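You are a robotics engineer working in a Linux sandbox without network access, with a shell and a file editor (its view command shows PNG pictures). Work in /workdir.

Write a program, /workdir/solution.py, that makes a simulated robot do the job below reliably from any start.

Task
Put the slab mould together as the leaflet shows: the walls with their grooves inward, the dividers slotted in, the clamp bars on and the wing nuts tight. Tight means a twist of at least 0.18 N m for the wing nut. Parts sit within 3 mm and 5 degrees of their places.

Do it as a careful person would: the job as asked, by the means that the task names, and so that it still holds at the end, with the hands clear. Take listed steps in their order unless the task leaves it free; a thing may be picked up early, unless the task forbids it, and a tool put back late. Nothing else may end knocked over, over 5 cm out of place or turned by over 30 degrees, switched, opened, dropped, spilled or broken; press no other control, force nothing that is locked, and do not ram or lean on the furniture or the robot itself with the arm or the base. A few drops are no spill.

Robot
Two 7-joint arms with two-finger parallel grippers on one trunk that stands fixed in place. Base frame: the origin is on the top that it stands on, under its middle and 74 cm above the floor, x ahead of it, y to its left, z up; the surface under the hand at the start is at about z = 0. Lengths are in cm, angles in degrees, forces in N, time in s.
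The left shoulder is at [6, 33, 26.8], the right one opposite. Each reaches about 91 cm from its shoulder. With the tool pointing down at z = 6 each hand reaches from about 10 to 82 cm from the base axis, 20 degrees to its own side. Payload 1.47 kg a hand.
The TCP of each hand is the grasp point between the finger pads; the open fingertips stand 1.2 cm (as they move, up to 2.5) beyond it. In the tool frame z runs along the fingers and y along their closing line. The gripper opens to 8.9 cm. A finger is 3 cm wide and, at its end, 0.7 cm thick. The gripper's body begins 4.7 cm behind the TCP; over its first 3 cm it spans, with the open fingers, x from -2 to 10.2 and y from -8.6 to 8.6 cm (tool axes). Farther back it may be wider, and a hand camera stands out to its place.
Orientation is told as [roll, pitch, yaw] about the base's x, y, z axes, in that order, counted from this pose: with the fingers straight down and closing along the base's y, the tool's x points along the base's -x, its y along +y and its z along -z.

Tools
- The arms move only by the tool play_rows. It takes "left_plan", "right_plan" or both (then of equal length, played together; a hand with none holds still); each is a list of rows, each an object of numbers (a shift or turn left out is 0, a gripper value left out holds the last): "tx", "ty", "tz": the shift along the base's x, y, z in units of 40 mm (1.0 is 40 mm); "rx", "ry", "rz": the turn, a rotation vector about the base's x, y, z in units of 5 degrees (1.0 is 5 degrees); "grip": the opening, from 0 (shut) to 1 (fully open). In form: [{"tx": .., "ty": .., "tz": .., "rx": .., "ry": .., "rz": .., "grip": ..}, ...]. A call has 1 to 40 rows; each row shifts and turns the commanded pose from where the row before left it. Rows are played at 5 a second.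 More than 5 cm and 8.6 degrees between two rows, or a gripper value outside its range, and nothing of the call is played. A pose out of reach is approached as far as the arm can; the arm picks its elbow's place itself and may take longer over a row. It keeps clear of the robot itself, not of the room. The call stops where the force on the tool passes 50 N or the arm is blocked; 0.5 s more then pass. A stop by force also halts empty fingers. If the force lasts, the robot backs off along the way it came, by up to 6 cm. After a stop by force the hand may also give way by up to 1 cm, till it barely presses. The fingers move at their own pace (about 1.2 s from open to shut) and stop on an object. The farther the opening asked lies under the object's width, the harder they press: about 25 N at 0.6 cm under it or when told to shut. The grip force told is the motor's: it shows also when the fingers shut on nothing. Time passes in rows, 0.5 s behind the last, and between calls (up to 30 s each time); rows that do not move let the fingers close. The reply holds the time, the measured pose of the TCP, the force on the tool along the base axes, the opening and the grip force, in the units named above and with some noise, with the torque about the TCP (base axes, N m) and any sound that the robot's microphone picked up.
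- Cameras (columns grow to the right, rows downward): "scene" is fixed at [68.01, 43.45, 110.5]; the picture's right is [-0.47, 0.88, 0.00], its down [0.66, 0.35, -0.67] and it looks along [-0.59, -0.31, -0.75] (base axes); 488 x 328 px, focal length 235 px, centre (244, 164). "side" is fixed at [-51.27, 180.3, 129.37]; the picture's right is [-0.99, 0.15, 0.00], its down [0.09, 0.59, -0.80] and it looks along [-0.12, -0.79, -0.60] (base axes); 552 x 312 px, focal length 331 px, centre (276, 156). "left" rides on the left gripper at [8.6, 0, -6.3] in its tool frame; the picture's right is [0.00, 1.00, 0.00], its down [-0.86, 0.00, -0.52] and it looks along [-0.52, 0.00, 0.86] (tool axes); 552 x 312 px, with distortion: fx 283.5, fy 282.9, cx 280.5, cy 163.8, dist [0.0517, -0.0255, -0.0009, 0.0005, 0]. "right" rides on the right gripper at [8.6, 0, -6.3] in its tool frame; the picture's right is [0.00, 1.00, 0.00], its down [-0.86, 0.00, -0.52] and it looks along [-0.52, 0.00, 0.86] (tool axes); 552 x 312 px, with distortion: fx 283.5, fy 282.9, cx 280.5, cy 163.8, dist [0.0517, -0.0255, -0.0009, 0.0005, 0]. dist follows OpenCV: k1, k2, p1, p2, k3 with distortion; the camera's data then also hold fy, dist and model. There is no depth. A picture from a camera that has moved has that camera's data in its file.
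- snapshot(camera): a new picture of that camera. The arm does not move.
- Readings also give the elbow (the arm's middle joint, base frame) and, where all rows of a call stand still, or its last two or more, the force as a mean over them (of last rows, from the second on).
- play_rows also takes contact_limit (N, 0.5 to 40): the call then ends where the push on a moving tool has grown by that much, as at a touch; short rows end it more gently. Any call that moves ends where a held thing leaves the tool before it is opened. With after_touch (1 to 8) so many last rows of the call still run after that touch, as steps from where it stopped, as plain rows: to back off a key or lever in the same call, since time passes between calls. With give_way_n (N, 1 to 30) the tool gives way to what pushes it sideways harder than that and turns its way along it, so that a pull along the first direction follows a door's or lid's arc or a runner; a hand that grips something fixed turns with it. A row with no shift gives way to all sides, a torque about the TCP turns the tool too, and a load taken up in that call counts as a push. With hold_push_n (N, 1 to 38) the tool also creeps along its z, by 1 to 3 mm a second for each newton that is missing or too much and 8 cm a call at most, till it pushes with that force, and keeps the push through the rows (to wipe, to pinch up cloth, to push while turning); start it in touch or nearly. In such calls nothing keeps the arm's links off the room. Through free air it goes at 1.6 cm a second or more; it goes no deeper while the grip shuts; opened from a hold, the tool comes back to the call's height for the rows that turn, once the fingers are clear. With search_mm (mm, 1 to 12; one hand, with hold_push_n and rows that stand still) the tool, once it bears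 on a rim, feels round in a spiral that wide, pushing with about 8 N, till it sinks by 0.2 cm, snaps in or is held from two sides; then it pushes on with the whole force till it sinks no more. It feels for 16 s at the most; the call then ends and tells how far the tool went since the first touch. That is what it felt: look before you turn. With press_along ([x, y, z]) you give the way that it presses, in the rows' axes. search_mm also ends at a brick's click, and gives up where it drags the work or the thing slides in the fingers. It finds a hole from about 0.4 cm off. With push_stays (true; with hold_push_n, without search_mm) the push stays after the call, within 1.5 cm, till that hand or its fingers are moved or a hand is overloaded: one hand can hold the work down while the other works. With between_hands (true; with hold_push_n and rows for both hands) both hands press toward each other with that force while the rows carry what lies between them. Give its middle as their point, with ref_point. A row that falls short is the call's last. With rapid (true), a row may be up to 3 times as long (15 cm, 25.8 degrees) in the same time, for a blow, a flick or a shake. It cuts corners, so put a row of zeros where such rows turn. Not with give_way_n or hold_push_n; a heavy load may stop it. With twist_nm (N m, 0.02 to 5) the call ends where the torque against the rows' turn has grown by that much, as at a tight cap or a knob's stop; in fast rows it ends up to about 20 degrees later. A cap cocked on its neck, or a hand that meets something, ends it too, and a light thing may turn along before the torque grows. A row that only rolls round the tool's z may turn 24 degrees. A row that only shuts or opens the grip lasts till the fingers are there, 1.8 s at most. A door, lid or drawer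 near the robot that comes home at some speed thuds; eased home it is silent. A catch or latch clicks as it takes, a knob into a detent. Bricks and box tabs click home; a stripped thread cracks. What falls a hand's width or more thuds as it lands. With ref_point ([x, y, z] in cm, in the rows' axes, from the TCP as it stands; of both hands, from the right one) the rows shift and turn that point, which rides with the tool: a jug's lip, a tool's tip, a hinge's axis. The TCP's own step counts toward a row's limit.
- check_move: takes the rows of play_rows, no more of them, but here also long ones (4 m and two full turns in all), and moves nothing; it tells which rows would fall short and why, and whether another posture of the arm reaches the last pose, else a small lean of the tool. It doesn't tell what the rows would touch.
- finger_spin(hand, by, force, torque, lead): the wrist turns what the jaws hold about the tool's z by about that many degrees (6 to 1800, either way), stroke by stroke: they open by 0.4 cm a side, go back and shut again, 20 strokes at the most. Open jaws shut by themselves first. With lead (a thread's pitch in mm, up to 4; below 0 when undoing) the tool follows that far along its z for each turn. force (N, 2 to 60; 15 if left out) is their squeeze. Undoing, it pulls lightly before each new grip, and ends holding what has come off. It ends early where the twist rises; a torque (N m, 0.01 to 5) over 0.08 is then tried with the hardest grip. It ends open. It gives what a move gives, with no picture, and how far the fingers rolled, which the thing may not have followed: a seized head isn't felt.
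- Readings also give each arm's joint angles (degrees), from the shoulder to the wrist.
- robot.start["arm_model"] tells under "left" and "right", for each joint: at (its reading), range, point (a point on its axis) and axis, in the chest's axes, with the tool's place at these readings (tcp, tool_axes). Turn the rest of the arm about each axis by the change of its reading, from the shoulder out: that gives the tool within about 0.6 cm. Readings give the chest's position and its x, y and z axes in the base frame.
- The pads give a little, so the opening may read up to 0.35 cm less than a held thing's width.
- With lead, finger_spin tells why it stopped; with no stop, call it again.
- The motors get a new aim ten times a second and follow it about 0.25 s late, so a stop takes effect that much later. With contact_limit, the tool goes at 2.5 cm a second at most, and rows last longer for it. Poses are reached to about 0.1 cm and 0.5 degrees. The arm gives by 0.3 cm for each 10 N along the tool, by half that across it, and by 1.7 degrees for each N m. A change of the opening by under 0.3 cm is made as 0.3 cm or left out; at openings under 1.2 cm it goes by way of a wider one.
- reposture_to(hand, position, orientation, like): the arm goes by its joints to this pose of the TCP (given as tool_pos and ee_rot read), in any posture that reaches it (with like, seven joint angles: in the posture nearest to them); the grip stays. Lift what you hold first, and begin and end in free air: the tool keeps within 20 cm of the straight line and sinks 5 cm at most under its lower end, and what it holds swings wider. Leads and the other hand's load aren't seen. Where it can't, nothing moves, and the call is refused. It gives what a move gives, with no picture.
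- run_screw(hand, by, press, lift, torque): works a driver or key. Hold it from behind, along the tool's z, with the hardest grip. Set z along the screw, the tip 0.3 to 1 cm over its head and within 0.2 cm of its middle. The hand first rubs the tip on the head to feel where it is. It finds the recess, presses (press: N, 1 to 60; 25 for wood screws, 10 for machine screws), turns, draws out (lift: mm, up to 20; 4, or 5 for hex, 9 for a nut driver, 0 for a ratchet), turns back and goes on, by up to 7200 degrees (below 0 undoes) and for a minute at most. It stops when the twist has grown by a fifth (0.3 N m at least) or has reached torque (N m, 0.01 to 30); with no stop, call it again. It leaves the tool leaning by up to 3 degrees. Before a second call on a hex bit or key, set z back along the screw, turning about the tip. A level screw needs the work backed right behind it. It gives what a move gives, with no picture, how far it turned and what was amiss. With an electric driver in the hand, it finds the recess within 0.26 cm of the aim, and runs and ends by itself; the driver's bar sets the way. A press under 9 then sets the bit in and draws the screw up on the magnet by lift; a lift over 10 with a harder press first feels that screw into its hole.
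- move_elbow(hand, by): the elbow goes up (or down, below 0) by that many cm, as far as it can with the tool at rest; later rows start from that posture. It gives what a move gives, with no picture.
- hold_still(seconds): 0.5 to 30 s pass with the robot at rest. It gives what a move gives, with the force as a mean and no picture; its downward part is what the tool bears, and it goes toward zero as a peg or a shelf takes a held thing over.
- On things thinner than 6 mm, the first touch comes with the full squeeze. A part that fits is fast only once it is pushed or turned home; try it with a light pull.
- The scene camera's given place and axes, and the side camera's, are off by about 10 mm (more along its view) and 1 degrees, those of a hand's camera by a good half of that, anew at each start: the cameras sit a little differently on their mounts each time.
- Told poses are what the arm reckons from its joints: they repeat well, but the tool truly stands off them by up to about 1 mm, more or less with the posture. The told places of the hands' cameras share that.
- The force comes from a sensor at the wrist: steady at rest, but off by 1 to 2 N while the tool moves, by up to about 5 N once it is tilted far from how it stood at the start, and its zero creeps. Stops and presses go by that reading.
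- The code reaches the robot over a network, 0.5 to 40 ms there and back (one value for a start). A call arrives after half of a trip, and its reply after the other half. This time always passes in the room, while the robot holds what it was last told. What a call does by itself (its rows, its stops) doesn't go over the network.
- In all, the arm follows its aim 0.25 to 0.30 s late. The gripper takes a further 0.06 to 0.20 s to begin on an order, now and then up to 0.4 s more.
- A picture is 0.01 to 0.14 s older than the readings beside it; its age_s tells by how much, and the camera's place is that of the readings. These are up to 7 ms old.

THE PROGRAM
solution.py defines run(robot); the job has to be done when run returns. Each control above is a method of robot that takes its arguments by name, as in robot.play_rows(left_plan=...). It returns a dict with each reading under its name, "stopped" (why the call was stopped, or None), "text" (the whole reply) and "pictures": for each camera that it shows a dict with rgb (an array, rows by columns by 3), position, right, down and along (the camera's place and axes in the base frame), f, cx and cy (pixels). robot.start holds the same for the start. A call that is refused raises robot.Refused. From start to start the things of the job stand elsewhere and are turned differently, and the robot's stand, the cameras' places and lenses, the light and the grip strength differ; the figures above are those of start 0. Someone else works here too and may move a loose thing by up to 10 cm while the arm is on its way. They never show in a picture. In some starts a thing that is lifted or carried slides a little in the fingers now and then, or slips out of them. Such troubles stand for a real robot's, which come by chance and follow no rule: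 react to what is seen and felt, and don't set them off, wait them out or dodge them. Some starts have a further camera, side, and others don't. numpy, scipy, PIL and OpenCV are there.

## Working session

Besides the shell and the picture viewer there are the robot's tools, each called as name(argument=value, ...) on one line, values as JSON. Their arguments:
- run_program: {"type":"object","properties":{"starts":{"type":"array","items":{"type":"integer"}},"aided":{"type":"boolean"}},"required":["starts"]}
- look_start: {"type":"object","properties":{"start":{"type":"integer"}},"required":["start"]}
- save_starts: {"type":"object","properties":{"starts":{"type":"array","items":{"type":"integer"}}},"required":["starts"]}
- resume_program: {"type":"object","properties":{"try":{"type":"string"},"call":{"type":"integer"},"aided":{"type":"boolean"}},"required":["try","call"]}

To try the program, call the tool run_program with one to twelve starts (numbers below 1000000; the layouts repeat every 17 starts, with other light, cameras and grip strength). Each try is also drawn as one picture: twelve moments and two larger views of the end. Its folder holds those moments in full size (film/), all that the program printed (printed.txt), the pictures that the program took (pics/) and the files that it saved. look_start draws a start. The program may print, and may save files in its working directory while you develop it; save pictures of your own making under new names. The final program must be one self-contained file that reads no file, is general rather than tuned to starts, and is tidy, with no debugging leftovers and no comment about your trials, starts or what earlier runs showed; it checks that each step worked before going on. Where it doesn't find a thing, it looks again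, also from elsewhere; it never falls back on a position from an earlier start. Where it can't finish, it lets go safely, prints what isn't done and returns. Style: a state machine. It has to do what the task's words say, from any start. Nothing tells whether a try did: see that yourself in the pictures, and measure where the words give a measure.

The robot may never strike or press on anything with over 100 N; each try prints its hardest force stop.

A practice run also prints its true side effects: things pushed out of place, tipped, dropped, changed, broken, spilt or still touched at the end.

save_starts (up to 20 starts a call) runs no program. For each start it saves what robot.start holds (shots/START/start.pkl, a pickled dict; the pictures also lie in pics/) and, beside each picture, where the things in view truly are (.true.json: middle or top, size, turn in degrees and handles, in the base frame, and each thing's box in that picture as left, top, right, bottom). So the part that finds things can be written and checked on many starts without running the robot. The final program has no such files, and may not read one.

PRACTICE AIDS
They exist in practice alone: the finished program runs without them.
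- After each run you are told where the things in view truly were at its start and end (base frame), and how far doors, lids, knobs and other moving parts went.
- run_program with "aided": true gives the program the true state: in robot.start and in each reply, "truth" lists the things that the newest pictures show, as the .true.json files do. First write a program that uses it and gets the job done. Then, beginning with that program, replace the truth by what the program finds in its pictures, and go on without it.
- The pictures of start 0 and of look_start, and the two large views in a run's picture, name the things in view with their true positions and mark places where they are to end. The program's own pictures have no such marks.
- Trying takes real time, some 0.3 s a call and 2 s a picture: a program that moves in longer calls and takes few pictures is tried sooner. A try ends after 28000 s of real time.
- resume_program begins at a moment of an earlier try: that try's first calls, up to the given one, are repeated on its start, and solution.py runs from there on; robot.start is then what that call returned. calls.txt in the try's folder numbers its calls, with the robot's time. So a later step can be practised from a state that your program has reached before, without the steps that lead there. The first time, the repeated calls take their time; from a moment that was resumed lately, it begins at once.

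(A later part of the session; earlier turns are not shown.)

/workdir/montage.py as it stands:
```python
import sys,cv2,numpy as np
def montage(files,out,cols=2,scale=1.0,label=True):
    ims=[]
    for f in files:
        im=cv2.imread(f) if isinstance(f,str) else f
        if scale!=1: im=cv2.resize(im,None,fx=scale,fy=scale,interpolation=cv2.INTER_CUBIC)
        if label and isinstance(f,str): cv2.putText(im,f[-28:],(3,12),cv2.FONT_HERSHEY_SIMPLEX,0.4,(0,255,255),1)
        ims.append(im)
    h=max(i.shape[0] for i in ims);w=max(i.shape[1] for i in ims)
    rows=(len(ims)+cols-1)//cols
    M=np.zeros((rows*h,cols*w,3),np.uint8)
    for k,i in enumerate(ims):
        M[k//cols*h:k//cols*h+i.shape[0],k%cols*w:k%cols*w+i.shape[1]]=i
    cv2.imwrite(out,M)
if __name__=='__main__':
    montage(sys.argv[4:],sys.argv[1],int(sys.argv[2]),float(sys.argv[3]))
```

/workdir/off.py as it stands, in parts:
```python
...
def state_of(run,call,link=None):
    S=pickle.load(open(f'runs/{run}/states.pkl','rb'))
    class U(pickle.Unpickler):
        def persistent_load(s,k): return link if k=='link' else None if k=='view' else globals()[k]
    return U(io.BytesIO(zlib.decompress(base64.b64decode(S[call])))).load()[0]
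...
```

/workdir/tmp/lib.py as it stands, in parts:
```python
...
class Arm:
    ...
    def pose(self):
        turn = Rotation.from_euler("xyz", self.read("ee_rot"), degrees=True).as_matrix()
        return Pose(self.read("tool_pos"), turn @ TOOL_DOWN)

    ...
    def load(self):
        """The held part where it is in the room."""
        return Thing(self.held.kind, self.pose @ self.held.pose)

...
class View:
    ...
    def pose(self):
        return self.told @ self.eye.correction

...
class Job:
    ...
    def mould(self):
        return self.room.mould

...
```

run_program(starts=[35,38,39,42,43,44,45,46,47,48,49,50], aided=true)

```text
start 35: the program ran to its end; ended at 1090 s after 648 calls; force stops 130, the hardest at 86 N; side effects: none; picture: runs/029_start35/film.png
truly, at the start (base frame, cm): slab mould base middle [60.2, -35.3, 4.7], turned -42.0 degrees; long wall middle [46.6, -17.0, 3.3], turned -135.0 degrees; short wall middle [39.5, -10.0, 3.3], turned -135.0 degrees; one-slot divider middle [72.7, -54.4, 3.0], turned -135.0 degrees; clamp bar middle [76.6, -62.6, 1.4], turned -135.0 degrees; long wall middle [50.1, -20.6, 3.3], turned -135.0 degrees; short wall middle [43.1, -13.5, 3.3], turned -135.0 degrees; one-slot divider middle [75.3, -57.0, 3.0], turned -135.0 degrees; clamp bar middle [80.3, -66.2, 1.4], turned -135.0 degrees; two-slot divider middle [70.0, -51.8, 3.0], turned -135.0 degrees; wing nut middle [42.8, -50.1, 0.6], turned 129.0 degrees; wing nut middle [42.5, 2.5, 0.6], turned -164.0 degrees; parts holder middle [42.7, -17.4, 1.0], turned -45.0 degrees; leaflet middle [78.0, -15.5, 13.3], turned -46.0 degrees; parts holder middle [74.3, -60.3, 1.0], turned -45.0 degrees
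truly, at the end (base frame, cm): slab mould base middle [60.2, -35.3, 4.7], turned -42.0 degrees; long wall middle [66.2, -28.8, 4.5], turned 138.0 degrees; short wall middle [67.0, -41.3, 4.5], turned 48.0 degrees; one-slot divider middle [58.2, -33.3, 4.8], turned -132.0 degrees; clamp bar middle [76.6, -62.6, 1.4], turned -135.0 degrees; long wall middle [54.4, -41.8, 4.5], turned -42.0 degrees; short wall middle [53.6, -29.2, 4.5], turned -132.0 degrees; one-slot divider middle [62.5, -37.2, 4.8], turned -132.0 degrees; clamp bar middle [80.3, -66.2, 1.4], turned -135.0 degrees; two-slot divider middle [60.3, -35.2, 4.8], turned 138.0 degrees; wing nut middle [42.8, -50.1, 0.6], turned 129.0 degrees; parts holder middle [74.3, -60.3, 1.0], turned -45.0 degrees; parts holder middle [42.8, -17.5, 1.0], turned -45.0 degrees; leaflet middle [78.0, -15.5, 13.3], turned -46.0 degrees; pink cake slice middle [86.3, -74.4, 3.1], turned 135.0 degrees; green cake slice middle [93.1, -67.5, 3.1], turned 135.0 degrees
flow encountered in multiply
  bent = np.stack([x * gain + 2 * p1 * x * y + p2 * (r2 + 2 * x * x),
solution.py:733: RuntimeWarning: invalid value encountered in add
  bent = np.stack([x * gain + 2 * p1 * x * y + p2 * (r2 + 2 * x * x),
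solution.py:734: RuntimeWarning: overflow encountered in multiply
  y * gain + 2 * p2 * x * y + p1 * (r2 + 2 * y * y)], -1)
solution.py:734: RuntimeWarning: invalid value encountered in add
  y * gain + 2 * p2 * x * y + p1 * (r2 + 2 * y * y)], -1)
solution.py:193: RuntimeWarning: overflow encountered in matmul
  start, way = (eye - centre) @ axes, rays @ axes + 1e-9
solution.py:75: RuntimeWarning: overflow encountered in matmul
  return Pose(self.p + self.R @ other.p, self.R @ other.R)
solution.py:78: RuntimeWarning: invalid value encountered in matmul
  return np.asarray(points, float) @ self.R.T + self.p
solution.py:156: RuntimeWarning: invalid value encountered in matmul
  return Boxes(pose(self.centres), pose.R @ self.axes, self.halves)
Traceback (most recent call last):
  File "solution.py", line 2593, in run
    try: state=state()
               ~~~~~^^
  File "solution.py", line 2308, in let_go
    if abs(self.press(place.thing, far * np.array([0.3, 0.15, 0]), 12)) > 0.3:
           ~~~~~~~~~~^^^^^^^^^^^^^^^^^^^^^^^^^^^^^^^^^^^^^^^^^^^^^^^^^
  File "solution.py", line 2333, in press
    tool = next((tool for tool in tools if self.room.gap(arm, tool.raised(1), hand, obstacles, 4) > 0.5), tools[-1])
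  File "solution.py", line 2333, in <genexpr>
    tool = next((tool for tool in tools if self.room.gap(arm, tool.raised(1), hand, obstacles, 4) > 0.5), tools[-1])
                                           ~~~~~~~~~~~~~^^^^^^^^^^^^^^^^^^^^^^^^^^^^^^^^^^^^^^^^^
  File "solution.py", line 1454, in gap
    return self.clearance(arm, joints, hand_boxes, obstacles)
           ~~~~~~~~~~~~~~^^^^^^^^^^^^^^^^^^^^^^^^^^^^^^^^^^^^
  File "solution.py", line 1446, in clearance
    return min(hand.distance(obstacles + arm.stem.grown(0.4) + BEHIND_TRUNK),
               ~~~~~~~~~~~~~^^^^^^^^^^^^^^^^^^^^^^^^^^^^^^^^^^^^^^^^^^^^^^^^
  File "solution.py", line 185, in distance
    return float(apart.max(1).min())
                 ~~~~~~~~~~~~~~~~^^
ValueError: zero-size array to reduction operation minimum which has no identity

start 38: the program ran to its end; ended at 828 s after 450 calls; force stops 0; side effects: none; picture: runs/029_start38/film.png
truly, at the start (base frame, cm): slab mould base middle [30.4, -13.5, 4.7], turned -90.0 degrees; long wall middle [31.6, 11.1, 3.3], turned 178.0 degrees; short wall middle [31.9, 21.1, 3.3], turned 178.0 degrees; one-slot divider middle [30.9, -33.9, 3.0], turned 180.0 degrees; clamp bar middle [27.9, -42.4, 1.4], turned -180.0 degrees; long wall middle [31.4, 6.1, 3.3], turned 178.0 degrees; short wall middle [31.7, 16.1, 3.3], turned 178.0 degrees; one-slot divider middle [30.9, -37.6, 3.0], turned 180.0 degrees; clamp bar middle [27.9, -47.6, 1.4], turned -180.0 degrees; two-slot divider middle [30.9, -30.2, 3.0], turned 180.0 degrees; leaflet middle [54.4, -13.0, 13.3], turned -90.0 degrees; parts holder middle [27.9, -39.2, 1.0], turned -90.0 degrees; green cake slice middle [28.1, -58.6, 3.1], turned 90.0 degrees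; parts holder middle [28.7, 13.7, 1.0], turned -92.0 degrees; cake parts tray middle [27.9, -63.5, 0.6], turned -90.0 degrees; pink cake slice middle [18.4, -58.6, 3.1], turned 90.0 degrees
truly, at the end (base frame, cm): slab mould base middle [30.4, -13.5, 4.7], turned -90.0 degrees; long wall middle [39.3, -13.6, 4.5], turned 90.0 degrees; short wall middle [30.4, -22.6, 4.5], turned 0.0 degrees; one-slot divider middle [30.5, -10.7, 4.8], turned 180.0 degrees; clamp bar middle [27.9, -42.4, 1.4], turned -180.0 degrees; long wall middle [21.6, -13.5, 4.5], turned -90.0 degrees; short wall middle [30.5, -4.5, 4.5], turned 180.0 degrees; one-slot divider middle [30.5, -16.4, 4.8], turned 0.0 degrees; clamp bar middle [27.9, -47.6, 1.4], turned -180.0 degrees; two-slot divider middle [30.5, -13.6, 4.8], turned 90.0 degrees; wing nut middle [1.1, 10.3, 0.6], turned 179.0 degrees; parts holder middle [27.9, -39.2, 1.0], turned -90.0 degrees; leaflet middle [54.4, -13.0, 13.3], turned -90.0 degrees; parts holder middle [28.7, 13.6, 1.0], turned -92.0 degrees; green cake slice middle [28.1, -58.6, 3.1], turned 90.0 degrees; pink cake slice middle [18.4, -58.6, 3.1], turned 90.0 degrees
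truly, parts that move: window handle turns from 0 (shut) to 90 (open) degrees: 0 at the start, 0 to 0 on the way, 0 at the end
e = np.minimum(np.arctan2(rays @ self.normal, -(rays * self.outward).sum(1)), 1.15)[:, None]
solution.py:84: RuntimeWarning: overflow encountered in matmul
  return Pose(-self.p @ self.R, self.R.T)
solution.py:75: RuntimeWarning: overflow encountered in matmul
  return Pose(self.p + self.R @ other.p, self.R @ other.R)
solution.py:75: RuntimeWarning: invalid value encountered in add
  return Pose(self.p + self.R @ other.p, self.R @ other.R)
solution.py:75: RuntimeWarning: invalid value encountered in matmul
  return Pose(self.p + self.R @ other.p, self.R @ other.R)
solution.py:78: RuntimeWarning: invalid value encountered in matmul
  return np.asarray(points, float) @ self.R.T + self.p
solution.py:156: RuntimeWarning: invalid value encountered in matmul
  return Boxes(pose(self.centres), pose.R @ self.axes, self.halves)
solution.py:689: RuntimeWarning: invalid value encountered in matmul
  return max(self.kind.outlines, key=lambda outline: self.pose.R[2] @ outline.normal)
Traceback (most recent call last):
  File "solution.py", line 2593, in run
    try: state=state()
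               ~~~~~^^
  File "solution.py", line 2308, in let_go
    if abs(self.press(place.thing, far * np.array([0.3, 0.15, 0]), 12)) > 0.3:
           ~~~~~~~~~~^^^^^^^^^^^^^^^^^^^^^^^^^^^^^^^^^^^^^^^^^^^^^^^^^
  File "solution.py", line 2333, in press
    tool = next((tool for tool in tools if self.room.gap(arm, tool.raised(1), hand, obstacles, 4) > 0.5), tools[-1])
  File "solution.py", line 2333, in <genexpr>
    tool = next((tool for tool in tools if self.room.gap(arm, tool.raised(1), hand, obstacles, 4) > 0.5), tools[-1])
                                           ~~~~~~~~~~~~~^^^^^^^^^^^^^^^^^^^^^^^^^^^^^^^^^^^^^^^^^
  File "solution.py", line 1454, in gap
    return self.clearance(arm, joints, hand_boxes, obstacles)
           ~~~~~~~~~~~~~~^^^^^^^^^^^^^^^^^^^^^^^^^^^^^^^^^^^^
  File "solution.py", line 1446, in clearance
    return min(hand.distance(obstacles + arm.stem.grown(0.4) + BEHIND_TRUNK),
               ~~~~~~~~~~~~~^^^^^^^^^^^^^^^^^^^^^^^^^^^^^^^^^^^^^^^^^^^^^^^^
  File "solution.py", line 185, in distance
    return float(apart.max(1).min())
                 ~~~~~~~~~~~~~~~~^^
ValueError: zero-size array to reduction operation minimum which has no identity

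start 39: the program ran to its end; ended at 1137 s after 615 calls; force stops 0; side effects: none; picture: runs/029_start39/film.png
truly, at the start (base frame, cm): slab mould base middle [31.6, -14.0, 4.7], turned -89.0 degrees; long wall middle [34.9, 8.3, 3.3], turned 179.0 degrees; short wall middle [35.1, 18.3, 3.3], turned 179.0 degrees; one-slot divider middle [35.1, -34.0, 3.0], turned 180.0 degrees; clamp bar middle [41.3, -42.2, 1.4], turned -6.0 degrees; long wall middle [34.8, 3.3, 3.3], turned 179.0 degrees; short wall middle [35.0, 13.3, 3.3], turned 179.0 degrees; one-slot divider middle [35.1, -37.7, 3.0], turned 180.0 degrees; clamp bar middle [37.3, -48.4, 1.4], turned -174.0 degrees; two-slot divider middle [35.1, -30.3, 3.0], turned 180.0 degrees; wing nut middle [39.1, 25.6, 0.6], turned -40.0 degrees; wing nut middle [6.2, 13.0, 0.6], turned 176.0 degrees; wing nut middle [12.5, 15.7, 0.6], turned 53.0 degrees; wing nut middle [13.9, -4.1, 0.6], turned -79.0 degrees; parts holder middle [32.0, 10.9, 1.0], turned -91.0 degrees; leaflet middle [58.6, -9.7, 13.3], turned -87.0 degrees
truly, at the end (base frame, cm): slab mould base middle [31.6, -14.0, 4.7], turned -89.0 degrees; long wall middle [40.4, -13.9, 4.5], turned 91.0 degrees; short wall middle [31.8, -23.0, 4.5], turned 1.0 degrees; one-slot divider middle [31.6, -11.2, 4.8], turned -179.0 degrees; clamp bar middle [41.3, -42.2, 1.4], turned -6.0 degrees; long wall middle [22.7, -14.2, 4.5], turned -89.0 degrees; short wall middle [31.4, -5.0, 4.5], turned 1.0 degrees; one-slot divider middle [31.6, -16.9, 4.8], turned -179.0 degrees; clamp bar middle [37.2, -48.4, 1.4], turned -174.0 degrees; two-slot divider middle [31.6, -14.0, 4.8], turned -89.0 degrees; wing nut middle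 [39.1, 25.6, 0.6], turned -40.0 degrees; wing nut middle [6.2, 13.0, 0.6], turned 176.0 degrees; wing nut middle [12.5, 15.7, 0.6], turned 53.0 degrees; wing nut middle [13.9, -4.1, 0.6], turned -79.0 degrees; parts holder middle [32.1, -39.3, 1.0], turned -90.0 degrees; leaflet middle [58.6, -9.7, 13.3], turned -87.0 degrees
ped out of the right hand.
solution.py:193: RuntimeWarning: overflow encountered in matmul
  start, way = (eye - centre) @ axes, rays @ axes + 1e-9
solution.py:81: RuntimeWarning: overflow encountered in matmul
  return (np.asarray(points, float) - self.p) @ self.R
solution.py:564: RuntimeWarning: invalid value encountered in matmul
  angle = np.minimum(np.arctan2(rays @ self.normal, -(rays * self.outward).sum(1)), 1.15)[:, None]
solution.py:564: RuntimeWarning: invalid value encountered in multiply
  angle = np.minimum(np.arctan2(rays @ self.normal, -(rays * self.outward).sum(1)), 1.15)[:, None]
solution.py:75: RuntimeWarning: overflow encountered in matmul
  return Pose(self.p + self.R @ other.p, self.R @ other.R)
solution.py:78: RuntimeWarning: invalid value encountered in matmul
  return np.asarray(points, float) @ self.R.T + self.p
solution.py:156: RuntimeWarning: invalid value encountered in matmul
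  return Boxes(pose(self.centres), pose.R @ self.axes, self.halves)
Traceback (most recent call last):
  File "solution.py", line 2593, in run
    try: state=state()
               ~~~~~^^
  File "solution.py", line 2308, in let_go
    if abs(self.press(place.thing, far * np.array([0.3, 0.15, 0]), 12)) > 0.3:
           ~~~~~~~~~~^^^^^^^^^^^^^^^^^^^^^^^^^^^^^^^^^^^^^^^^^^^^^^^^^
  File "solution.py", line 2333, in press
    tool = next((tool for tool in tools if self.room.gap(arm, tool.raised(1), hand, obstacles, 4) > 0.5), tools[-1])
  File "solution.py", line 2333, in <genexpr>
    tool = next((tool for tool in tools if self.room.gap(arm, tool.raised(1), hand, obstacles, 4) > 0.5), tools[-1])
                                           ~~~~~~~~~~~~~^^^^^^^^^^^^^^^^^^^^^^^^^^^^^^^^^^^^^^^^^
  File "solution.py", line 1454, in gap
    return self.clearance(arm, joints, hand_boxes, obstacles)
           ~~~~~~~~~~~~~~^^^^^^^^^^^^^^^^^^^^^^^^^^^^^^^^^^^^
  File "solution.py", line 1446, in clearance
    return min(hand.distance(obstacles + arm.stem.grown(0.4) + BEHIND_TRUNK),
               ~~~~~~~~~~~~~^^^^^^^^^^^^^^^^^^^^^^^^^^^^^^^^^^^^^^^^^^^^^^^^
  File "solution.py", line 185, in distance
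    return float(apart.max(1).min())
                 ~~~~~~~~~~~~~~~~^^
ValueError: zero-size array to reduction operation minimum which has no identity

start 42: the program ran to its end; ended at 1529 s after 889 calls; force stops 0; side effects: none; picture: runs/029_start42/film.png
truly, at the start (base frame, cm): slab mould base middle [29.5, -13.7, 4.7], turned -89.0 degrees; long wall middle [35.2, 9.0, 3.3], turned -176.0 degrees; short wall middle [34.5, 19.0, 3.3], turned -176.0 degrees; one-slot divider middle [36.5, -33.8, 3.0], turned 178.0 degrees; clamp bar middle [33.2, -42.2, 1.4], turned 178.0 degrees; long wall middle [35.5, 4.0, 3.3], turned -176.0 degrees; short wall middle [34.8, 14.0, 3.3], turned -176.0 degrees; one-slot divider middle [36.4, -37.5, 3.0], turned 178.0 degrees; clamp bar middle [33.0, -47.4, 1.4], turned 178.0 degrees; two-slot divider middle [36.7, -30.1, 3.0], turned 178.0 degrees; wing nut middle [31.6, 27.3, 0.6], turned -30.0 degrees; parts holder middle [32.0, 11.3, 1.0], turned -86.0 degrees; parts holder middle [33.3, -39.0, 1.0], turned -92.0 degrees; leaflet middle [59.8, -14.7, 13.3], turned -91.0 degrees; green cake slice middle [33.1, -58.6, 3.1], turned 90.0 degrees; soap blackberry middle [42.4, -56.0, 1.4], turned -90.0 degrees
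truly, at the end (base frame, cm): slab mould base middle [29.4, -13.5, 4.7], turned -89.0 degrees; long wall middle [38.3, -13.3, 4.5], turned 91.0 degrees; short wall middle [29.7, -22.5, 4.5], turned 1.0 degrees; one-slot divider middle [29.4, -10.6, 4.8], turned -179.0 degrees; clamp bar middle [29.6, -22.4, 7.6], turned -179.0 degrees; long wall middle [20.6, -13.7, 4.5], turned -89.0 degrees; short wall middle [29.3, -4.5, 4.5], turned -179.0 degrees; one-slot divider middle [29.6, -16.4, 4.8], turned 1.0 degrees; clamp bar middle [29.3, -4.5, 7.6], turned -179.0 degrees; two-slot divider middle [29.5, -13.5, 4.8], turned -89.0 degrees; wing nut middle [38.4, 9.8, 1.4], turned -95.0 degrees; wing nut middle [40.2, -4.3, 9.3], turned -95.0 degrees; parts holder middle [32.0, 11.3, 1.0], turned -86.0 degrees; leaflet middle [59.8, -14.7, 13.3], turned -91.0 degrees
Setback: the mould is not where it was.
Setback: the mould is not where it was.
Setback: the mould is not where it was.
Setback: the mould is not where it was.
Setback: the mould is not where it was.
Setback: the mould is not where it was.
Setback: the mould is not where it was.
Setback: the mould is not where it was.
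Setback: the mould is not where it was.
Setback: the right hand did not arrive: stopped in row 2 (right hand): the arm was blocked (hand on something outside); the commanded pose is now the measured one.

start 43: the program ran to its end; ended at 1894 s after 1252 calls; force stops 0; side effects: none; picture: runs/029_start43/film.png
truly, at the start (base frame, cm): slab mould base middle [34.2, -12.7, 4.7], turned -180.0 degrees; long wall middle [35.9, 10.0, 3.3], turned -180.0 degrees; short wall middle [35.9, 20.0, 3.3], turned -180.0 degrees; one-slot divider middle [32.1, -34.1, 3.0], turned -180.0 degrees; clamp bar middle [29.1, -42.6, 1.4], turned -180.0 degrees; long wall middle [35.9, 5.0, 3.3], turned -180.0 degrees; short wall middle [35.9, 15.0, 3.3], turned -180.0 degrees; one-slot divider middle [32.1, -37.8, 3.0], turned -180.0 degrees; clamp bar middle [29.1, -47.8, 1.4], turned -180.0 degrees; two-slot divider middle [32.1, -30.4, 3.0], turned -180.0 degrees; green cake slice middle [33.1, -58.6, 3.1], turned 90.0 degrees; soap blackberry middle [42.4, -56.0, 1.4], turned -90.0 degrees; soap blackberry middle [42.4, -61.0, 1.4], turned -90.0 degrees; pink cake slice middle [23.4, -58.6, 3.1], turned 90.0 degrees; big soap raspberry middle [42.4, -66.0, 1.4], turned -90.0 degrees; cake parts tray middle [32.9, -63.5, 0.6], turned -90.0 degrees
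truly, at the end (base frame, cm): slab mould base middle [34.3, -12.9, 4.7], turned 180.0 degrees; long wall middle [34.3, -22.3, 4.5], turned 0.0 degrees; short wall middle [35.8, 23.8, 1.8], turned 19.0 degrees; one-slot divider middle [32.1, -34.1, 3.0], turned -180.0 degrees; clamp bar middle [29.1, -42.6, 1.4], turned -180.0 degrees; long wall middle [34.4, -3.5, 4.5], turned 180.0 degrees; short wall middle [36.1, 16.4, 2.6], turned -164.0 degrees; one-slot divider middle [32.1, -37.8, 3.0], turned -180.0 degrees; clamp bar middle [29.1, -47.8, 1.4], turned -180.0 degrees; two-slot divider middle [32.1, -30.4, 3.0], turned -180.0 degrees; green cake slice middle [23.4, -68.4, 3.1], turned -90.0 degrees; pink cake slice middle [23.4, -58.6, 3.1], turned 90.0 degrees; pink cake slice middle [33.1, -68.4, 3.1], turned -90.0 degrees; green cake slice middle [33.1, -58.6, 3.1], turned 90.0 degrees; cake parts tray middle [32.9, -63.5, 0.6], turned -90.0 degrees; cake stand middle [29.4, -87.0, 2.6], turned -90.0 degrees
Setback: the short wall slipped out of the right hand.
Setback: the short wall did not go in.
Setback: the short wall did not go in.
Setback: the short wall did not go in.
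Setback: the short wall did not go in.
Setback: the short wall did not go in.
Setback: the short wall did not go in.
Setback: the mould is not where it was.
Setback: the mould is not where it was.
Not done: short wall, short wall, two-slot divider, one-slot divider, one-slot divider, clamp bar, clamp bar, wing nut, wing nut, wing nut, wing nut, tightening the wing nuts.

start 44: the program ran to its end; ended at 1206 s after 591 calls; force stops 0; side effects: none; picture: runs/029_start44/film.png
truly, at the start (base frame, cm): slab mould base middle [30.4, -12.7, 4.7], turned -93.0 degrees; long wall middle [35.9, 10.0, 3.3], turned -180.0 degrees; short wall middle [35.9, 20.0, 3.3], turned -180.0 degrees; one-slot divider middle [35.9, -33.9, 3.0], turned -180.0 degrees; clamp bar middle [32.9, -42.4, 1.4], turned -180.0 degrees; long wall middle [35.9, 5.0, 3.3], turned -180.0 degrees; short wall middle [35.9, 15.0, 3.3], turned -180.0 degrees; one-slot divider middle [35.9, -37.6, 3.0], turned -180.0 degrees; clamp bar middle [32.9, -47.6, 1.4], turned -180.0 degrees; two-slot divider middle [35.9, -30.2, 3.0], turned -180.0 degrees; leaflet middle [59.7, -13.2, 13.3], turned -88.0 degrees; parts holder middle [32.9, -39.2, 1.0], turned -90.0 degrees; parts holder middle [32.9, 12.5, 1.0], turned -90.0 degrees; soap blackberry middle [42.4, -56.0, 1.4], turned -90.0 degrees; green cake slice middle [33.1, -58.6, 3.1], turned 90.0 degrees; soap blackberry middle [42.4, -61.0, 1.4], turned -90.0 degrees
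truly, at the end (base frame, cm): slab mould base middle [30.4, -12.7, 4.7], turned -93.0 degrees; long wall middle [39.2, -13.1, 4.5], turned 87.0 degrees; short wall middle [29.9, -21.7, 4.5], turned -3.0 degrees; one-slot divider middle [30.6, -9.8, 4.8], turned 177.0 degrees; clamp bar middle [32.9, -42.4, 1.4], turned -180.0 degrees; long wall middle [21.6, -12.1, 4.5], turned -93.0 degrees; short wall middle [30.9, -3.7, 4.5], turned 177.0 degrees; one-slot divider middle [35.9, -37.6, 3.0], turned -180.0 degrees; clamp bar middle [32.9, -47.6, 1.4], turned -180.0 degrees; two-slot divider middle [30.4, -12.6, 4.8], turned -93.0 degrees; wing nut middle [29.2, 27.1, 0.6], turned 95.0 degrees; wing nut middle [21.3, 25.6, 0.6], turned -1.0 degrees; green cake slice middle [23.4, -68.4, 3.1], turned -90.0 degrees; pink cake slice middle [23.4, -58.6, 3.1], turned 90.0 degrees; pink cake slice middle [33.1, -68.4, 3.1], turned -90.0 degrees; green cake slice middle [33.1, -58.6, 3.1], turned 90.0 degrees
Setback: the one-slot divider is not where it was.
No one-slot divider was found.
Not done: one-slot divider, clamp bar, clamp bar, wing nut, wing nut, wing nut, wing nut, tightening the wing nuts.

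start 45: the program ran to its end; ended at 1370 s after 709 calls; force stops 0; side effects: none; picture: runs/029_start45/film.png
truly, at the start (base frame, cm): slab mould base middle [32.8, -21.9, 4.7], turned -88.0 degrees; long wall middle [35.9, 0.0, 3.3], turned -180.0 degrees; short wall middle [35.9, 10.0, 3.3], turned -180.0 degrees; one-slot divider middle [34.4, -43.9, 3.0], turned 180.0 degrees; clamp bar middle [31.4, -52.4, 1.4], turned 180.0 degrees; long wall middle [35.9, -5.0, 3.3], turned -180.0 degrees; short wall middle [35.9, 5.0, 3.3], turned -180.0 degrees; one-slot divider middle [34.4, -47.6, 3.0], turned 180.0 degrees; clamp bar middle [31.4, -57.6, 1.4], turned 180.0 degrees; two-slot divider middle [34.4, -40.2, 3.0], turned 180.0 degrees; leaflet middle [59.4, -23.0, 13.3], turned -90.0 degrees; parts holder middle [32.9, 2.5, 1.0], turned -90.0 degrees; parts holder middle [31.4, -49.2, 1.0], turned -90.0 degrees; green cake slice middle [33.1, -68.6, 3.1], turned 90.0 degrees; soap blackberry middle [42.4, -66.0, 1.4], turned -90.0 degrees; pink cake slice middle [23.4, -68.6, 3.1], turned 90.0 degrees
truly, at the end (base frame, cm): slab mould base middle [32.8, -21.9, 4.7], turned -88.0 degrees; long wall middle [41.6, -21.7, 4.5], turned 92.0 degrees; short wall middle [33.1, -31.0, 4.5], turned 2.0 degrees; one-slot divider middle [32.9, -24.8, 4.8], turned -178.0 degrees; clamp bar middle [31.4, -52.4, 1.4], turned 180.0 degrees; long wall middle [24.0, -22.2, 4.5], turned -89.0 degrees; short wall middle [32.6, -12.9, 4.5], turned -178.0 degrees; one-slot divider middle [32.8, -19.1, 4.8], turned -178.0 degrees; clamp bar middle [32.6, -12.9, 7.6], turned -178.0 degrees; two-slot divider middle [32.8, -21.9, 4.8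], turned 92.0 degrees; wing nut middle [9.9, 13.5, 0.6], turned -10.0 degrees; wing nut middle [7.2, -9.9, 0.6], turned -48.0 degrees; wing nut middle [13.8, -13.2, 0.6], turned -177.0 degrees; wing nut middle [8.5, 6.1, 0.6], turned 61.0 degrees; pink cake slice middle [23.4, -68.6, 3.1], turned 90.0 degrees; green cake slice middle [23.4, -78.4, 3.1], turned -90.0 degrees
Setback: the clamp bar is not where it was.
No clamp bar was found.
Not done: clamp bar, wing nut, wing nut, wing nut, wing nut, tightening the wing nuts.

start 46: the program ran to its end; ended at 1877 s after 933 calls; force stops 0; side effects: none; picture: runs/029_start46/film.png
truly, at the start (base frame, cm): slab mould base middle [30.9, -11.6, 4.7], turned -89.0 degrees; long wall middle [35.9, 10.0, 3.3], turned -180.0 degrees; short wall middle [35.9, 20.0, 3.3], turned -180.0 degrees; one-slot divider middle [34.0, -33.1, 3.0], turned -177.0 degrees; clamp bar middle [31.6, -41.8, 1.4], turned -177.0 degrees; long wall middle [35.9, 5.0, 3.3], turned -180.0 degrees; short wall middle [35.9, 15.0, 3.3], turned -180.0 degrees; one-slot divider middle [34.3, -36.8, 3.0], turned -177.0 degrees; clamp bar middle [27.1, -49.7, 1.6], turned -163.0 degrees; two-slot divider middle [33.8, -29.4, 3.0], turned -177.0 degrees; leaflet middle [58.9, -15.1, 13.3], turned -93.0 degrees; soap blackberry middle [41.9, -54.8, 1.4], turned -87.0 degrees; soap blackberry middle [42.2, -59.7, 1.4], turned -87.0 degrees; green cake slice middle [32.8, -57.9, 3.1], turned 93.0 degrees; big soap raspberry middle [42.5, -64.7, 1.4], turned -87.0 degrees; parts holder middle [31.4, -38.6, 1.0], turned -87.0 degrees
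truly, at the end (base frame, cm): slab mould base middle [30.9, -11.6, 4.7], turned -89.0 degrees; long wall middle [39.7, -11.4, 4.5], turned 91.0 degrees; short wall middle [31.2, -20.6, 4.5], turned 1.0 degrees; one-slot divider middle [31.0, -14.4, 4.8], turned -179.0 degrees; clamp bar middle [31.6, -41.8, 1.4], turned -177.0 degrees; long wall middle [22.0, -11.8, 4.5], turned -89.0 degrees; short wall middle [30.7, -2.6, 4.5], turned -179.0 degrees; one-slot divider middle [30.9, -8.8, 4.8], turned -179.0 degrees; clamp bar middle [27.1, -49.7, 1.6], turned -163.0 degrees; two-slot divider middle [30.9, -11.6, 4.8], turned 91.0 degrees; wing nut middle [9.6, 15.4, 0.6], turned -155.0 degrees; wing nut middle [10.5, -4.3, 0.6], turned 92.0 degrees; wing nut middle [8.7, 8.6, 0.6], turned 160.0 degrees; leaflet middle [58.9, -15.1, 13.3], turned -93.0 degrees; parts holder middle [31.4, -38.6, 1.0], turned -87.0 degrees; parts holder middle [32.9, 12.4, 1.0], turned -90.0 degrees
ort(arm, grip, place, (turn + more) % 360) for more in place.sweep), place, turn)
        for arm in self.room.arms for place in places for grip in SEATING_GRIPS[place.kind] for turn in place.turns)
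  File "solution.py", line 1722, in cheapest_first
    return sorted((hold for hold in holds if hold.cost < math.inf), key=lambda hold: hold.cost)
  File "solution.py", line 1722, in <genexpr>
    return sorted((hold for hold in holds if hold.cost < math.inf), key=lambda hold: hold.cost)
                                    ^^^^^
  File "solution.py", line 1750, in <genexpr>
    Hold(arm, grip, grip.cost + max(effort(arm, grip, place, (turn + more) % 360) for more in place.sweep), place, turn)
                                ~~~^^^^^^^^^^^^^^^^^^^^^^^^^^^^^^^^^^^^^^^^^^^^^^^^^^^^^^^^^^^^^^^^^^^^^^^
  File "solution.py", line 1750, in <genexpr>
    Hold(arm, grip, grip.cost + max(effort(arm, grip, place, (turn + more) % 360) for more in place.sweep), place, turn)
                                    ~~~~~~^^^^^^^^^^^^^^^^^^^^^^^^^^^^^^^^^^^^^^^
  File "solution.py", line 1747, in effort
    return self.room.effort(arm, self.room.mould.target(place, turn) @ grip.pose, opening, thing, approach)
           ~~~~~~~~~~~~~~~~^^^^^^^^^^^^^^^^^^^^^^^^^^^^^^^^^^^^^^^^^^^^^^^^^^^^^^^^^^^^^^^^^^^^^^^^^^^^^^^^
  File "solution.py", line 1459, in effort
    if any(self.gap(arm, via, hand, obstacles) < 0.1 for via in (pose, pose.raised(2.5))):
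       ~~~^^^^^^^^^^^^^^^^^^^^^^^^^^^^^^^^^^^^^^^^^^^^^^^^^^^^^^^^^^^^^^^^^^^^^^^^^^^^^^^
  File "solution.py", line 1459, in <genexpr>
    if any(self.gap(arm, via, hand, obstacles) < 0.1 for via in (pose, pose.raised(2.5))):
           ~~~~~~~~^^^^^^^^^^^^^^^^^^^^^^^^^^^
  File "solution.py", line 1454, in gap
    return self.clearance(arm, joints, hand_boxes, obstacles)
           ~~~~~~~~~~~~~~^^^^^^^^^^^^^^^^^^^^^^^^^^^^^^^^^^^^
  File "solution.py", line 1446, in clearance
    return min(hand.distance(obstacles + arm.stem.grown(0.4) + BEHIND_TRUNK),
               ~~~~~~~~~~~~~^^^^^^^^^^^^^^^^^^^^^^^^^^^^^^^^^^^^^^^^^^^^^^^^
  File "solution.py", line 185, in distance
    return float(apart.max(1).min())
                 ~~~~~~~~~~~~~~~~^^
    return umr_minimum(a, axis, None, out, keepdims, initial, where)
ValueError: zero-size array to reduction operation minimum which has no identity

start 47: the program ran to its end; ended at 882 s after 495 calls; force stops 0; side effects: slab cross1 is still touched; picture: runs/029_start47/film.png
truly, at the start (base frame, cm): slab mould base middle [30.0, 27.9, 4.7], turned -91.0 degrees; long wall middle [35.9, 50.0, 3.3], turned -180.0 degrees; short wall middle [35.9, 60.0, 3.3], turned -180.0 degrees; one-slot divider middle [35.9, 6.1, 3.0], turned -180.0 degrees; clamp bar middle [32.9, -2.4, 1.4], turned -180.0 degrees; long wall middle [35.9, 45.0, 3.3], turned -180.0 degrees; short wall middle [35.9, 55.0, 3.3], turned -180.0 degrees; one-slot divider middle [35.9, 2.4, 3.0], turned -180.0 degrees; clamp bar middle [26.5, -10.7, 1.6], turned -167.0 degrees; two-slot divider middle [35.9, 9.8, 3.0], turned -180.0 degrees; wing nut middle [19.2, 66.6, 0.6], turned 4.0 degrees; wing nut middle [20.7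, 44.2, 1.4], turned 32.0 degrees; wing nut middle [22.9, 60.9, 1.4], turned -6.0 degrees; wing nut middle [2.6, 45.0, 0.6], turned -163.0 degrees; parts holder middle [32.9, 0.8, 1.0], turned -90.0 degrees; soap blackberry middle [42.4, -16.0, 1.4], turned -90.0 degrees
truly, at the end (base frame, cm): slab mould base middle [33.8, 27.8, 4.7], turned -91.0 degrees; long wall middle [42.6, 27.7, 4.5], turned 89.0 degrees; short wall middle [34.0, 36.9, 4.5], turned 179.0 degrees; one-slot divider middle [33.7, 25.0, 4.8], turned 179.0 degrees; clamp bar middle [32.9, -2.4, 1.4], turned -180.0 degrees; long wall middle [24.9, 28.0, 4.5], turned -91.0 degrees; short wall middle [33.7, 18.9, 4.5], turned -1.0 degrees; one-slot divider middle [33.7, 30.9, 14.2], turned 179.0 degrees; clamp bar middle [26.5, -10.6, 1.6], turned -167.0 degrees; two-slot divider middle [33.8, 27.8, 4.8], turned 89.0 degrees; wing nut middle [20.6, 44.2, 1.4], turned 32.0 degrees; wing nut middle [22.8, 60.9, 1.4], turned -6.0 degrees; leaflet middle [58.6, 30.3, 13.3], turned -91.0 degrees; parts holder middle [32.9, 52.5, 1.0], turned -90.0 degrees; parts holder middle [32.9, 0.9, 1.0], turned -90.0 degrees; cake stand middle [29.4, -47.0, 2.6], turned -90.0 degrees
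solution.py:193: RuntimeWarning: overflow encountered in matmul
  start, way = (eye - centre) @ axes, rays @ axes + 1e-9
solution.py:81: RuntimeWarning: overflow encountered in matmul
  return (np.asarray(points, float) - self.p) @ self.R
solution.py:564: RuntimeWarning: invalid value encountered in matmul
  angle = np.minimum(np.arctan2(rays @ self.normal, -(rays * self.outward).sum(1)), 1.15)[:, None]
solution.py:564: RuntimeWarning: invalid value encountered in multiply
  angle = np.minimum(np.arctan2(rays @ self.normal, -(rays * self.outward).sum(1)), 1.15)[:, None]
solution.py:75: RuntimeWarning: overflow encountered in matmul
  return Pose(self.p + self.R @ other.p, self.R @ other.R)
solution.py:78: RuntimeWarning: invalid value encountered in matmul
  return np.asarray(points, float) @ self.R.T + self.p
solution.py:156: RuntimeWarning: invalid value encountered in matmul
  return Boxes(pose(self.centres), pose.R @ self.axes, self.halves)
Traceback (most recent call last):
  File "solution.py", line 2593, in run
    try: state=state()
               ~~~~~^^
  File "solution.py", line 2231, in line_up
    self.set_level()
    ~~~~~~~~~~~~~~^^
  File "solution.py", line 2248, in set_level
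    if all(self.room.gap(arm, via, hand, obstacles, 8) > 0.3 for via in (tool, above)):
       ~~~^^^^^^^^^^^^^^^^^^^^^^^^^^^^^^^^^^^^^^^^^^^^^^^^^^^^^^^^^^^^^^^^^^^^^^^^^^^^
  File "solution.py", line 2248, in <genexpr>
    if all(self.room.gap(arm, via, hand, obstacles, 8) > 0.3 for via in (tool, above)):
           ~~~~~~~~~~~~~^^^^^^^^^^^^^^^^^^^^^^^^^^^^^^
  File "solution.py", line 1454, in gap
    return self.clearance(arm, joints, hand_boxes, obstacles)
           ~~~~~~~~~~~~~~^^^^^^^^^^^^^^^^^^^^^^^^^^^^^^^^^^^^
  File "solution.py", line 1446, in clearance
    return min(hand.distance(obstacles + arm.stem.grown(0.4) + BEHIND_TRUNK),
               ~~~~~~~~~~~~~^^^^^^^^^^^^^^^^^^^^^^^^^^^^^^^^^^^^^^^^^^^^^^^^
  File "solution.py", line 185, in distance
    return float(apart.max(1).min())
                 ~~~~~~~~~~~~~~~~^^
ValueError: zero-size array to reduction operation minimum which has no identity

start 48: the program ran to its end; ended at 1770 s after 991 calls; force stops 0; side effects: none; picture: runs/029_start48/film.png
truly, at the start (base frame, cm): slab mould base middle [32.1, 7.3, 4.7], turned -86.0 degrees; long wall middle [36.6, 30.9, 3.3], turned -179.0 degrees; short wall middle [36.5, 40.9, 3.3], turned -179.0 degrees; one-slot divider middle [34.6, -13.5, 3.0], turned 178.0 degrees; clamp bar middle [31.3, -21.9, 1.4], turned 178.0 degrees; long wall middle [36.6, 25.9, 3.3], turned -179.0 degrees; short wall middle [36.5, 35.9, 3.3], turned -179.0 degrees; one-slot divider middle [34.5, -17.2, 3.0], turned 178.0 degrees; clamp bar middle [32.7, -27.3, 1.4], turned -174.0 degrees; two-slot divider middle [34.8, -9.8, 3.0], turned 178.0 degrees; wing nut middle [38.6, 48.6, 0.6], turned 177.0 degrees; parts holder middle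 [33.6, 33.4, 1.0], turned -89.0 degrees; leaflet middle [59.4, 7.0, 13.3], turned -90.0 degrees; parts holder middle [31.5, -18.6, 1.0], turned -92.0 degrees
truly, at the end (base frame, cm): slab mould base middle [32.1, 7.3, 4.7], turned -86.0 degrees; long wall middle [23.3, 6.6, 4.5], turned -86.0 degrees; short wall middle [32.9, -1.7, 4.5], turned 4.0 degrees; one-slot divider middle [32.4, 4.4, 4.8], turned 4.0 degrees; clamp bar middle [31.3, -21.9, 1.4], turned 178.0 degrees; long wall middle [40.9, 7.9, 4.5], turned 94.0 degrees; short wall middle [31.5, 16.3, 4.5], turned -176.0 degrees; one-slot divider middle [34.5, -17.1, 3.0], turned 178.0 degrees; clamp bar middle [32.8, -27.3, 1.4], turned -174.0 degrees; two-slot divider middle [32.1, 7.3, 4.8], turned -86.0 degrees; wing nut middle [18.7, 37.4, 0.9], turned -114.0 degrees; cake stand middle [29.4, -67.0, 2.6], turned -90.0 degrees; green cake slice middle [23.4, -48.4, 3.1], turned -90.0 degrees; pink cake slice middle [33.1, -48.4, 3.1], turned -90.0 degrees; pink cake slice middle [23.4, -38.6, 3.1], turned 90.0 degrees
truly, parts that move: window handle turns from 0 (shut) to 90 (open) degrees: 0 at the start, 0 to 0 on the way, 0 at the end
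Setback: the two-slot divider did not go in.
Setback: the one-slot divider is not where it was.
Setback: no way was found to fetch a one-slot divider.
No one-slot divider was found.
Not done: one-slot divider, clamp bar, clamp bar, wing nut, wing nut, wing nut, wing nut, tightening the wing nuts.

start 49: the program ran to its end; ended at 1730 s after 687 calls; force stops 0; side effects: none; picture: runs/029_start49/film.png
truly, at the start (base frame, cm): slab mould base middle [31.3, -3.3, 4.7], turned -87.0 degrees; long wall middle [34.4, 19.3, 3.3], turned -179.0 degrees; short wall middle [34.2, 29.3, 3.3], turned -179.0 degrees; one-slot divider middle [33.3, -24.4, 3.0], turned -178.0 degrees; clamp bar middle [30.6, -33.1, 1.4], turned -178.0 degrees; long wall middle [34.5, 14.3, 3.3], turned -179.0 degrees; short wall middle [34.3, 24.3, 3.3], turned -179.0 degrees; one-slot divider middle [33.5, -28.1, 3.0], turned -178.0 degrees; clamp bar middle [30.8, -38.3, 1.4], turned -178.0 degrees; two-slot divider middle [33.2, -20.7, 3.0], turned -178.0 degrees; wing nut middle [43.0, 38.9, 0.6], turned -49.0 degrees; leaflet middle [59.6, -2.4, 13.3], turned -90.0 degrees; parts holder middle [31.4, 21.8, 1.0], turned -89.0 degrees; parts holder middle [30.5, -29.8, 1.0], turned -88.0 degrees; soap blackberry middle [42.4, -46.0, 1.4], turned -90.0 degrees; green cake slice middle [33.1, -48.6, 3.1], turned 90.0 degrees
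truly, at the end (base frame, cm): slab mould base middle [31.3, -3.3, 4.7], turned -87.0 degrees; long wall middle [40.0, -2.7, 4.5], turned 93.0 degrees; short wall middle [34.2, 29.3, 3.3], turned -179.0 degrees; one-slot divider middle [33.3, -24.4, 3.0], turned -178.0 degrees; clamp bar middle [30.6, -33.1, 1.4], turned -178.0 degrees; long wall middle [34.6, 11.7, 1.8], turned -178.0 degrees; short wall middle [34.3, 24.3, 3.3], turned -179.0 degrees; one-slot divider middle [33.5, -28.1, 3.0], turned -178.0 degrees; clamp bar middle [30.8, -38.3, 1.4], turned -178.0 degrees; two-slot divider middle [33.2, -20.7, 3.0], turned -178.0 degrees; wing nut middle [6.1, 14.0, 0.6], turned -164.0 degrees; wing nut middle [17.5, 37.2, 0.6], turned 34.0 degrees; wing nut middle [13.4, -11.0, 0.6], turned -26.0 degrees; green cake slice middle [23.4, -58.4, 3.1], turned -90.0 degrees; pink cake slice middle [23.4, -48.6, 3.1], turned 90.0 degrees; cake stand middle [29.4, -77.0, 2.6], turned -90.0 degrees
Setback: the long wall slipped out of the right hand.
Setback: no way was found to fetch a long wall.
Setback: no way was found to fetch a long wall.
Setback: no way was found to fetch a long wall.
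Setback: no way was found to fetch a long wall.
Setback: no way was found to fetch a long wall.
Setback: no way was found to fetch a long wall.
Setback: no way was found to fetch a long wall.
Setback: no way was found to fetch a long wall.
Setback: no way was found to fetch a long wall.
Not done: long wall, short wall, short wall, two-slot divider, one-slot divider, one-slot divider, clamp bar, clamp bar, wing nut, wing nut, wing nut, wing nut, tightening the wing nuts.

start 50: the program ran to its end; ended at 1914 s after 1318 calls; force stops 0; side effects: slab end0 is still touched; picture: runs/029_start50/film.png
truly, at the start (base frame, cm): slab mould base middle [33.4, -32.2, 4.7], turned -92.0 degrees; long wall middle [35.9, -10.0, 3.3], turned 180.0 degrees; short wall middle [35.9, 0.0, 3.3], turned 180.0 degrees; one-slot divider middle [36.9, -53.8, 3.0], turned -180.0 degrees; clamp bar middle [33.9, -62.4, 1.4], turned -180.0 degrees; long wall middle [35.9, -15.0, 3.3], turned 180.0 degrees; short wall middle [35.9, -5.0, 3.3], turned 180.0 degrees; one-slot divider middle [36.9, -57.5, 3.0], turned -180.0 degrees; clamp bar middle [43.4, -69.7, 1.4], turned 178.0 degrees; two-slot divider middle [36.9, -50.1, 3.0], turned -180.0 degrees; parts holder middle [32.9, -7.5, 1.0], turned -90.0 degrees; leaflet middle [59.4, -33.0, 13.3], turned -90.0 degrees; parts holder middle [33.9, -59.1, 1.0], turned -90.0 degrees
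truly, at the end (base frame, cm): slab mould base middle [33.3, -32.2, 4.7], turned -93.0 degrees; long wall middle [42.1, -32.6, 4.5], turned 88.0 degrees; short wall middle [33.2, -40.8, 14.6], turned -2.0 degrees; one-slot divider middle [36.9, -53.8, 3.0], turned -180.0 degrees; clamp bar middle [33.9, -62.4, 1.4], turned -180.0 degrees; long wall middle [24.5, -31.8, 4.5], turned -93.0 degrees; short wall middle [33.7, -23.2, 4.5], turned 177.0 degrees; one-slot divider middle [36.9, -57.5, 3.0], turned -180.0 degrees; clamp bar middle [43.4, -69.7, 1.4], turned 178.0 degrees; two-slot divider middle [36.9, -50.1, 3.0], turned -180.0 degrees; wing nut middle [19.6, 5.0, 0.6], turned 65.0 degrees; wing nut middle [2.5, -18.1, 0.6], turned -128.0 degrees; wing nut middle [11.0, -18.0, 0.6], turned 83.0 degrees; parts holder middle [33.9, -59.1, 1.0], turned -90.0 degrees; leaflet middle [59.4, -33.0, 13.3], turned -90.0 degrees; parts holder middle [32.9, -7.5, 1.0], turned -90.0 degrees
Setback: the short wall did not go in.
Setback: the short wall did not go in.
Setback: the short wall did not meet the mould as it should.
Setback: the short wall did not go in.
Setback: the short wall did not go in.
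  s = (x.conj() * x).real
solution.py:75: RuntimeWarning: overflow encountered in matmul
  return Pose(self.p + self.R @ other.p, self.R @ other.R)
solution.py:75: RuntimeWarning: invalid value encountered in add
  return Pose(self.p + self.R @ other.p, self.R @ other.R)
solution.py:78: RuntimeWarning: invalid value encountered in matmul
  return np.asarray(points, float) @ self.R.T + self.p
solution.py:156: RuntimeWarning: invalid value encountered in matmul
  return Boxes(pose(self.centres), pose.R @ self.axes, self.halves)
solution.py:689: RuntimeWarning: invalid value encountered in matmul
  return max(self.kind.outlines, key=lambda outline: self.pose.R[2] @ outline.normal)
solution.py:75: RuntimeWarning: invalid value encountered in matmul
  return Pose(self.p + self.R @ other.p, self.R @ other.R)
Setback: the short wall did not go in.
Traceback (most recent call last):
  File "solution.py", line 2593, in run
    try: state=state()
               ~~~~~^^
  File "solution.py", line 2228, in line_up
    self.room.go(arm, self.aim(OVER_STUDS))
    ~~~~~~~~~~~~^^^^^^^^^^^^^^^^^^^^^^^^^^^
  File "solution.py", line 1552, in go
    way, leg = self.way(arm, goal), []
               ~~~~~~~~^^^^^^^^^^^
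  File "solution.py", line 1523, in way
    ends = [(end.p, self.clearance(arm, joints, hand, obstacles) - 0.3) for end, joints in ((arm.pose, first), (goal, last))]
                    ~~~~~~~~~~~~~~^^^^^^^^^^^^^^^^^^^^^^^^^^^^^^
  File "solution.py", line 1446, in clearance
    return min(hand.distance(obstacles + arm.stem.grown(0.4) + BEHIND_TRUNK),
               ~~~~~~~~~~~~~^^^^^^^^^^^^^^^^^^^^^^^^^^^^^^^^^^^^^^^^^^^^^^^^
  File "solution.py", line 185, in distance
    return float(apart.max(1).min())
                 ~~~~~~~~~~~~~~~~^^
ValueError: zero-size array to reduction operation minimum which has no identity
```

```bash
cd /workdir && python - <<'P'
from off import *
for run in ('029_start38','029_start43','029_start50','029_start42'):
    S=pickle.load(open(f'runs/{run}/states.pkl','rb')); out=[]
    for c in sorted(S):
        j=state_of(run,c)
        if j.room.mould:
            R=j.room.mould.base.pose.R; out.append('%d:%.0e'%(c,np.abs(R@R.T-np.eye(3)).max()))
    print(run,' '.join(out[::max(1,len(out)//18)]))
P
for s in 35 38 39 42 43 44 45 46 47 48 49 50; do echo "--- $s"; grep -n "TROUBLE" runs/029_start$s/out.txt | cut -c1-150 | head -8; done
```

```text
029_start38 24:0e+00 114:5e-15 125:5e-15 149:4e-14 158:8e-14 168:8e-14 195:7e-13 204:1e-12 214:1e-12 247:1e-11 256:2e-11 267:2e-11 290:2e-10 299:3e-10 321:3e-10 349:3e-09 358:5e-09 375:5e-09 404:4e-08 413:9e-08 423:9e-08 448:7e-07
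029_start43 25:0e+00 117:4e-15 127:4e-15 155:3e-14 164:6e-14 176:6e-14 209:5e-13 218:1e-12 228:1e-12 260:1e-12 292:1e-12 331:8e-12 417:8e-12 551:6e-11 567:5e-10 681:5e-10 800:4e-09 837:3e-08 954:3e-08 1222:3e-07 1225:3e-07 1247:5e-07
029_start50 26:0e+00 121:3e-15 131:3e-15 150:2e-14 159:4e-14 169:4e-14 199:3e-13 208:6e-13 225:6e-13 244:5e-12 253:1e-11 270:1e-11 387:8e-11 417:6e-10 844:6e-10 853:1e-09 1004:1e-08 1049:8e-08 1187:8e-08 1317:7e-07
029_start42 25:0e+00 126:5e-15 183:8e-14 221:6e-13 240:1e-12 275:2e-11 316:2e-10 343:3e-10 375:5e-09 425:4e-08 444:8e-08 473:1e-06 503:1e-05 522:2e-05 562:3e-04 610:3e-03 721:3e-03 785:2e-02 840:3e-01
--- 35
8:   TROUBLE the left hand did not arrive: stopped in row 8 (left hand): the force on the tool passed its limit at 52 N (the readings are from after t
13:   TROUBLE the left hand did not arrive: stopped in row 3 (left hand): the force on the tool passed its limit at 58 N (the readings are from after 
18:   TROUBLE the left hand did not arrive: stopped in row 3 (left hand): the force on the tool passed its limit at 86 N (the readings are from after 
23:   TROUBLE the left hand did not arrive: stopped in row 4 (left hand): the force on the tool passed its limit at 70 N (the readings are from after 
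28:   TROUBLE the left hand did not arrive: stopped in row 5 (left hand): the force on the tool passed its limit at 58 N (the readings are from after 
33:   TROUBLE the left hand did not arrive: stopped in row 6 (left hand): the force on the tool passed its limit at 57 N (the readings are from after 
38:   TROUBLE the left hand did not arrive: stopped in row 6 (left hand): the force on the tool passed its limit at 68 N (the readings are from after 
43:   TROUBLE the left hand did not arrive: stopped in row 9 (left hand): the force on the tool passed its limit at 58 N (the readings are from after 
--- 38
--- 39
136:   TROUBLE the short wall slipped out of the right hand
--- 42
496:   TROUBLE the mould is not where it was
507:   TROUBLE the mould is not where it was
513:   TROUBLE the mould is not where it was
517:   TROUBLE the mould is not where it was
521:   TROUBLE the mould is not where it was
525:   TROUBLE the mould is not where it was
529:   TROUBLE the mould is not where it was
533:   TROUBLE the mould is not where it was
--- 43
134:   TROUBLE the short wall slipped out of the right hand
221:   TROUBLE the short wall did not go in
268:   TROUBLE the short wall did not go in
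315:   TROUBLE the short wall did not go in
362:   TROUBLE the short wall did not go in
409:   TROUBLE the short wall did not go in
491:   TROUBLE the short wall did not go in
497:   TROUBLE the mould is not where it was
--- 44
284:   TROUBLE the one-slot divider is not where it was
--- 45
370:   TROUBLE the clamp bar is not where it was
--- 46
325:   TROUBLE the two-slot divider is not where it was
378:   TROUBLE the two-slot divider is not where it was
437:   TROUBLE the two-slot divider is not where it was
496:   TROUBLE the two-slot divider is not where it was
--- 47
--- 48
310:   TROUBLE the two-slot divider did not go in
385:   TROUBLE the one-slot divider is not where it was
421:   TROUBLE no way was found to fetch a one-slot divider
--- 49
72:   TROUBLE the long wall slipped out of the right hand
161:   TROUBLE no way was found to fetch a long wall
213:   TROUBLE no way was found to fetch a long wall
264:   TROUBLE no way was found to fetch a long wall
315:   TROUBLE no way was found to fetch a long wall
366:   TROUBLE no way was found to fetch a long wall
417:   TROUBLE no way was found to fetch a long wall
468:   TROUBLE no way was found to fetch a long wall
--- 50
217:   TROUBLE the short wall did not go in
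370:   TROUBLE the short wall did not go in
378:   TROUBLE the short wall did not meet the mould as it should
425:   TROUBLE the short wall did not go in
472:   TROUBLE the short wall did not go in
519:   TROUBLE the short wall did not go in
```

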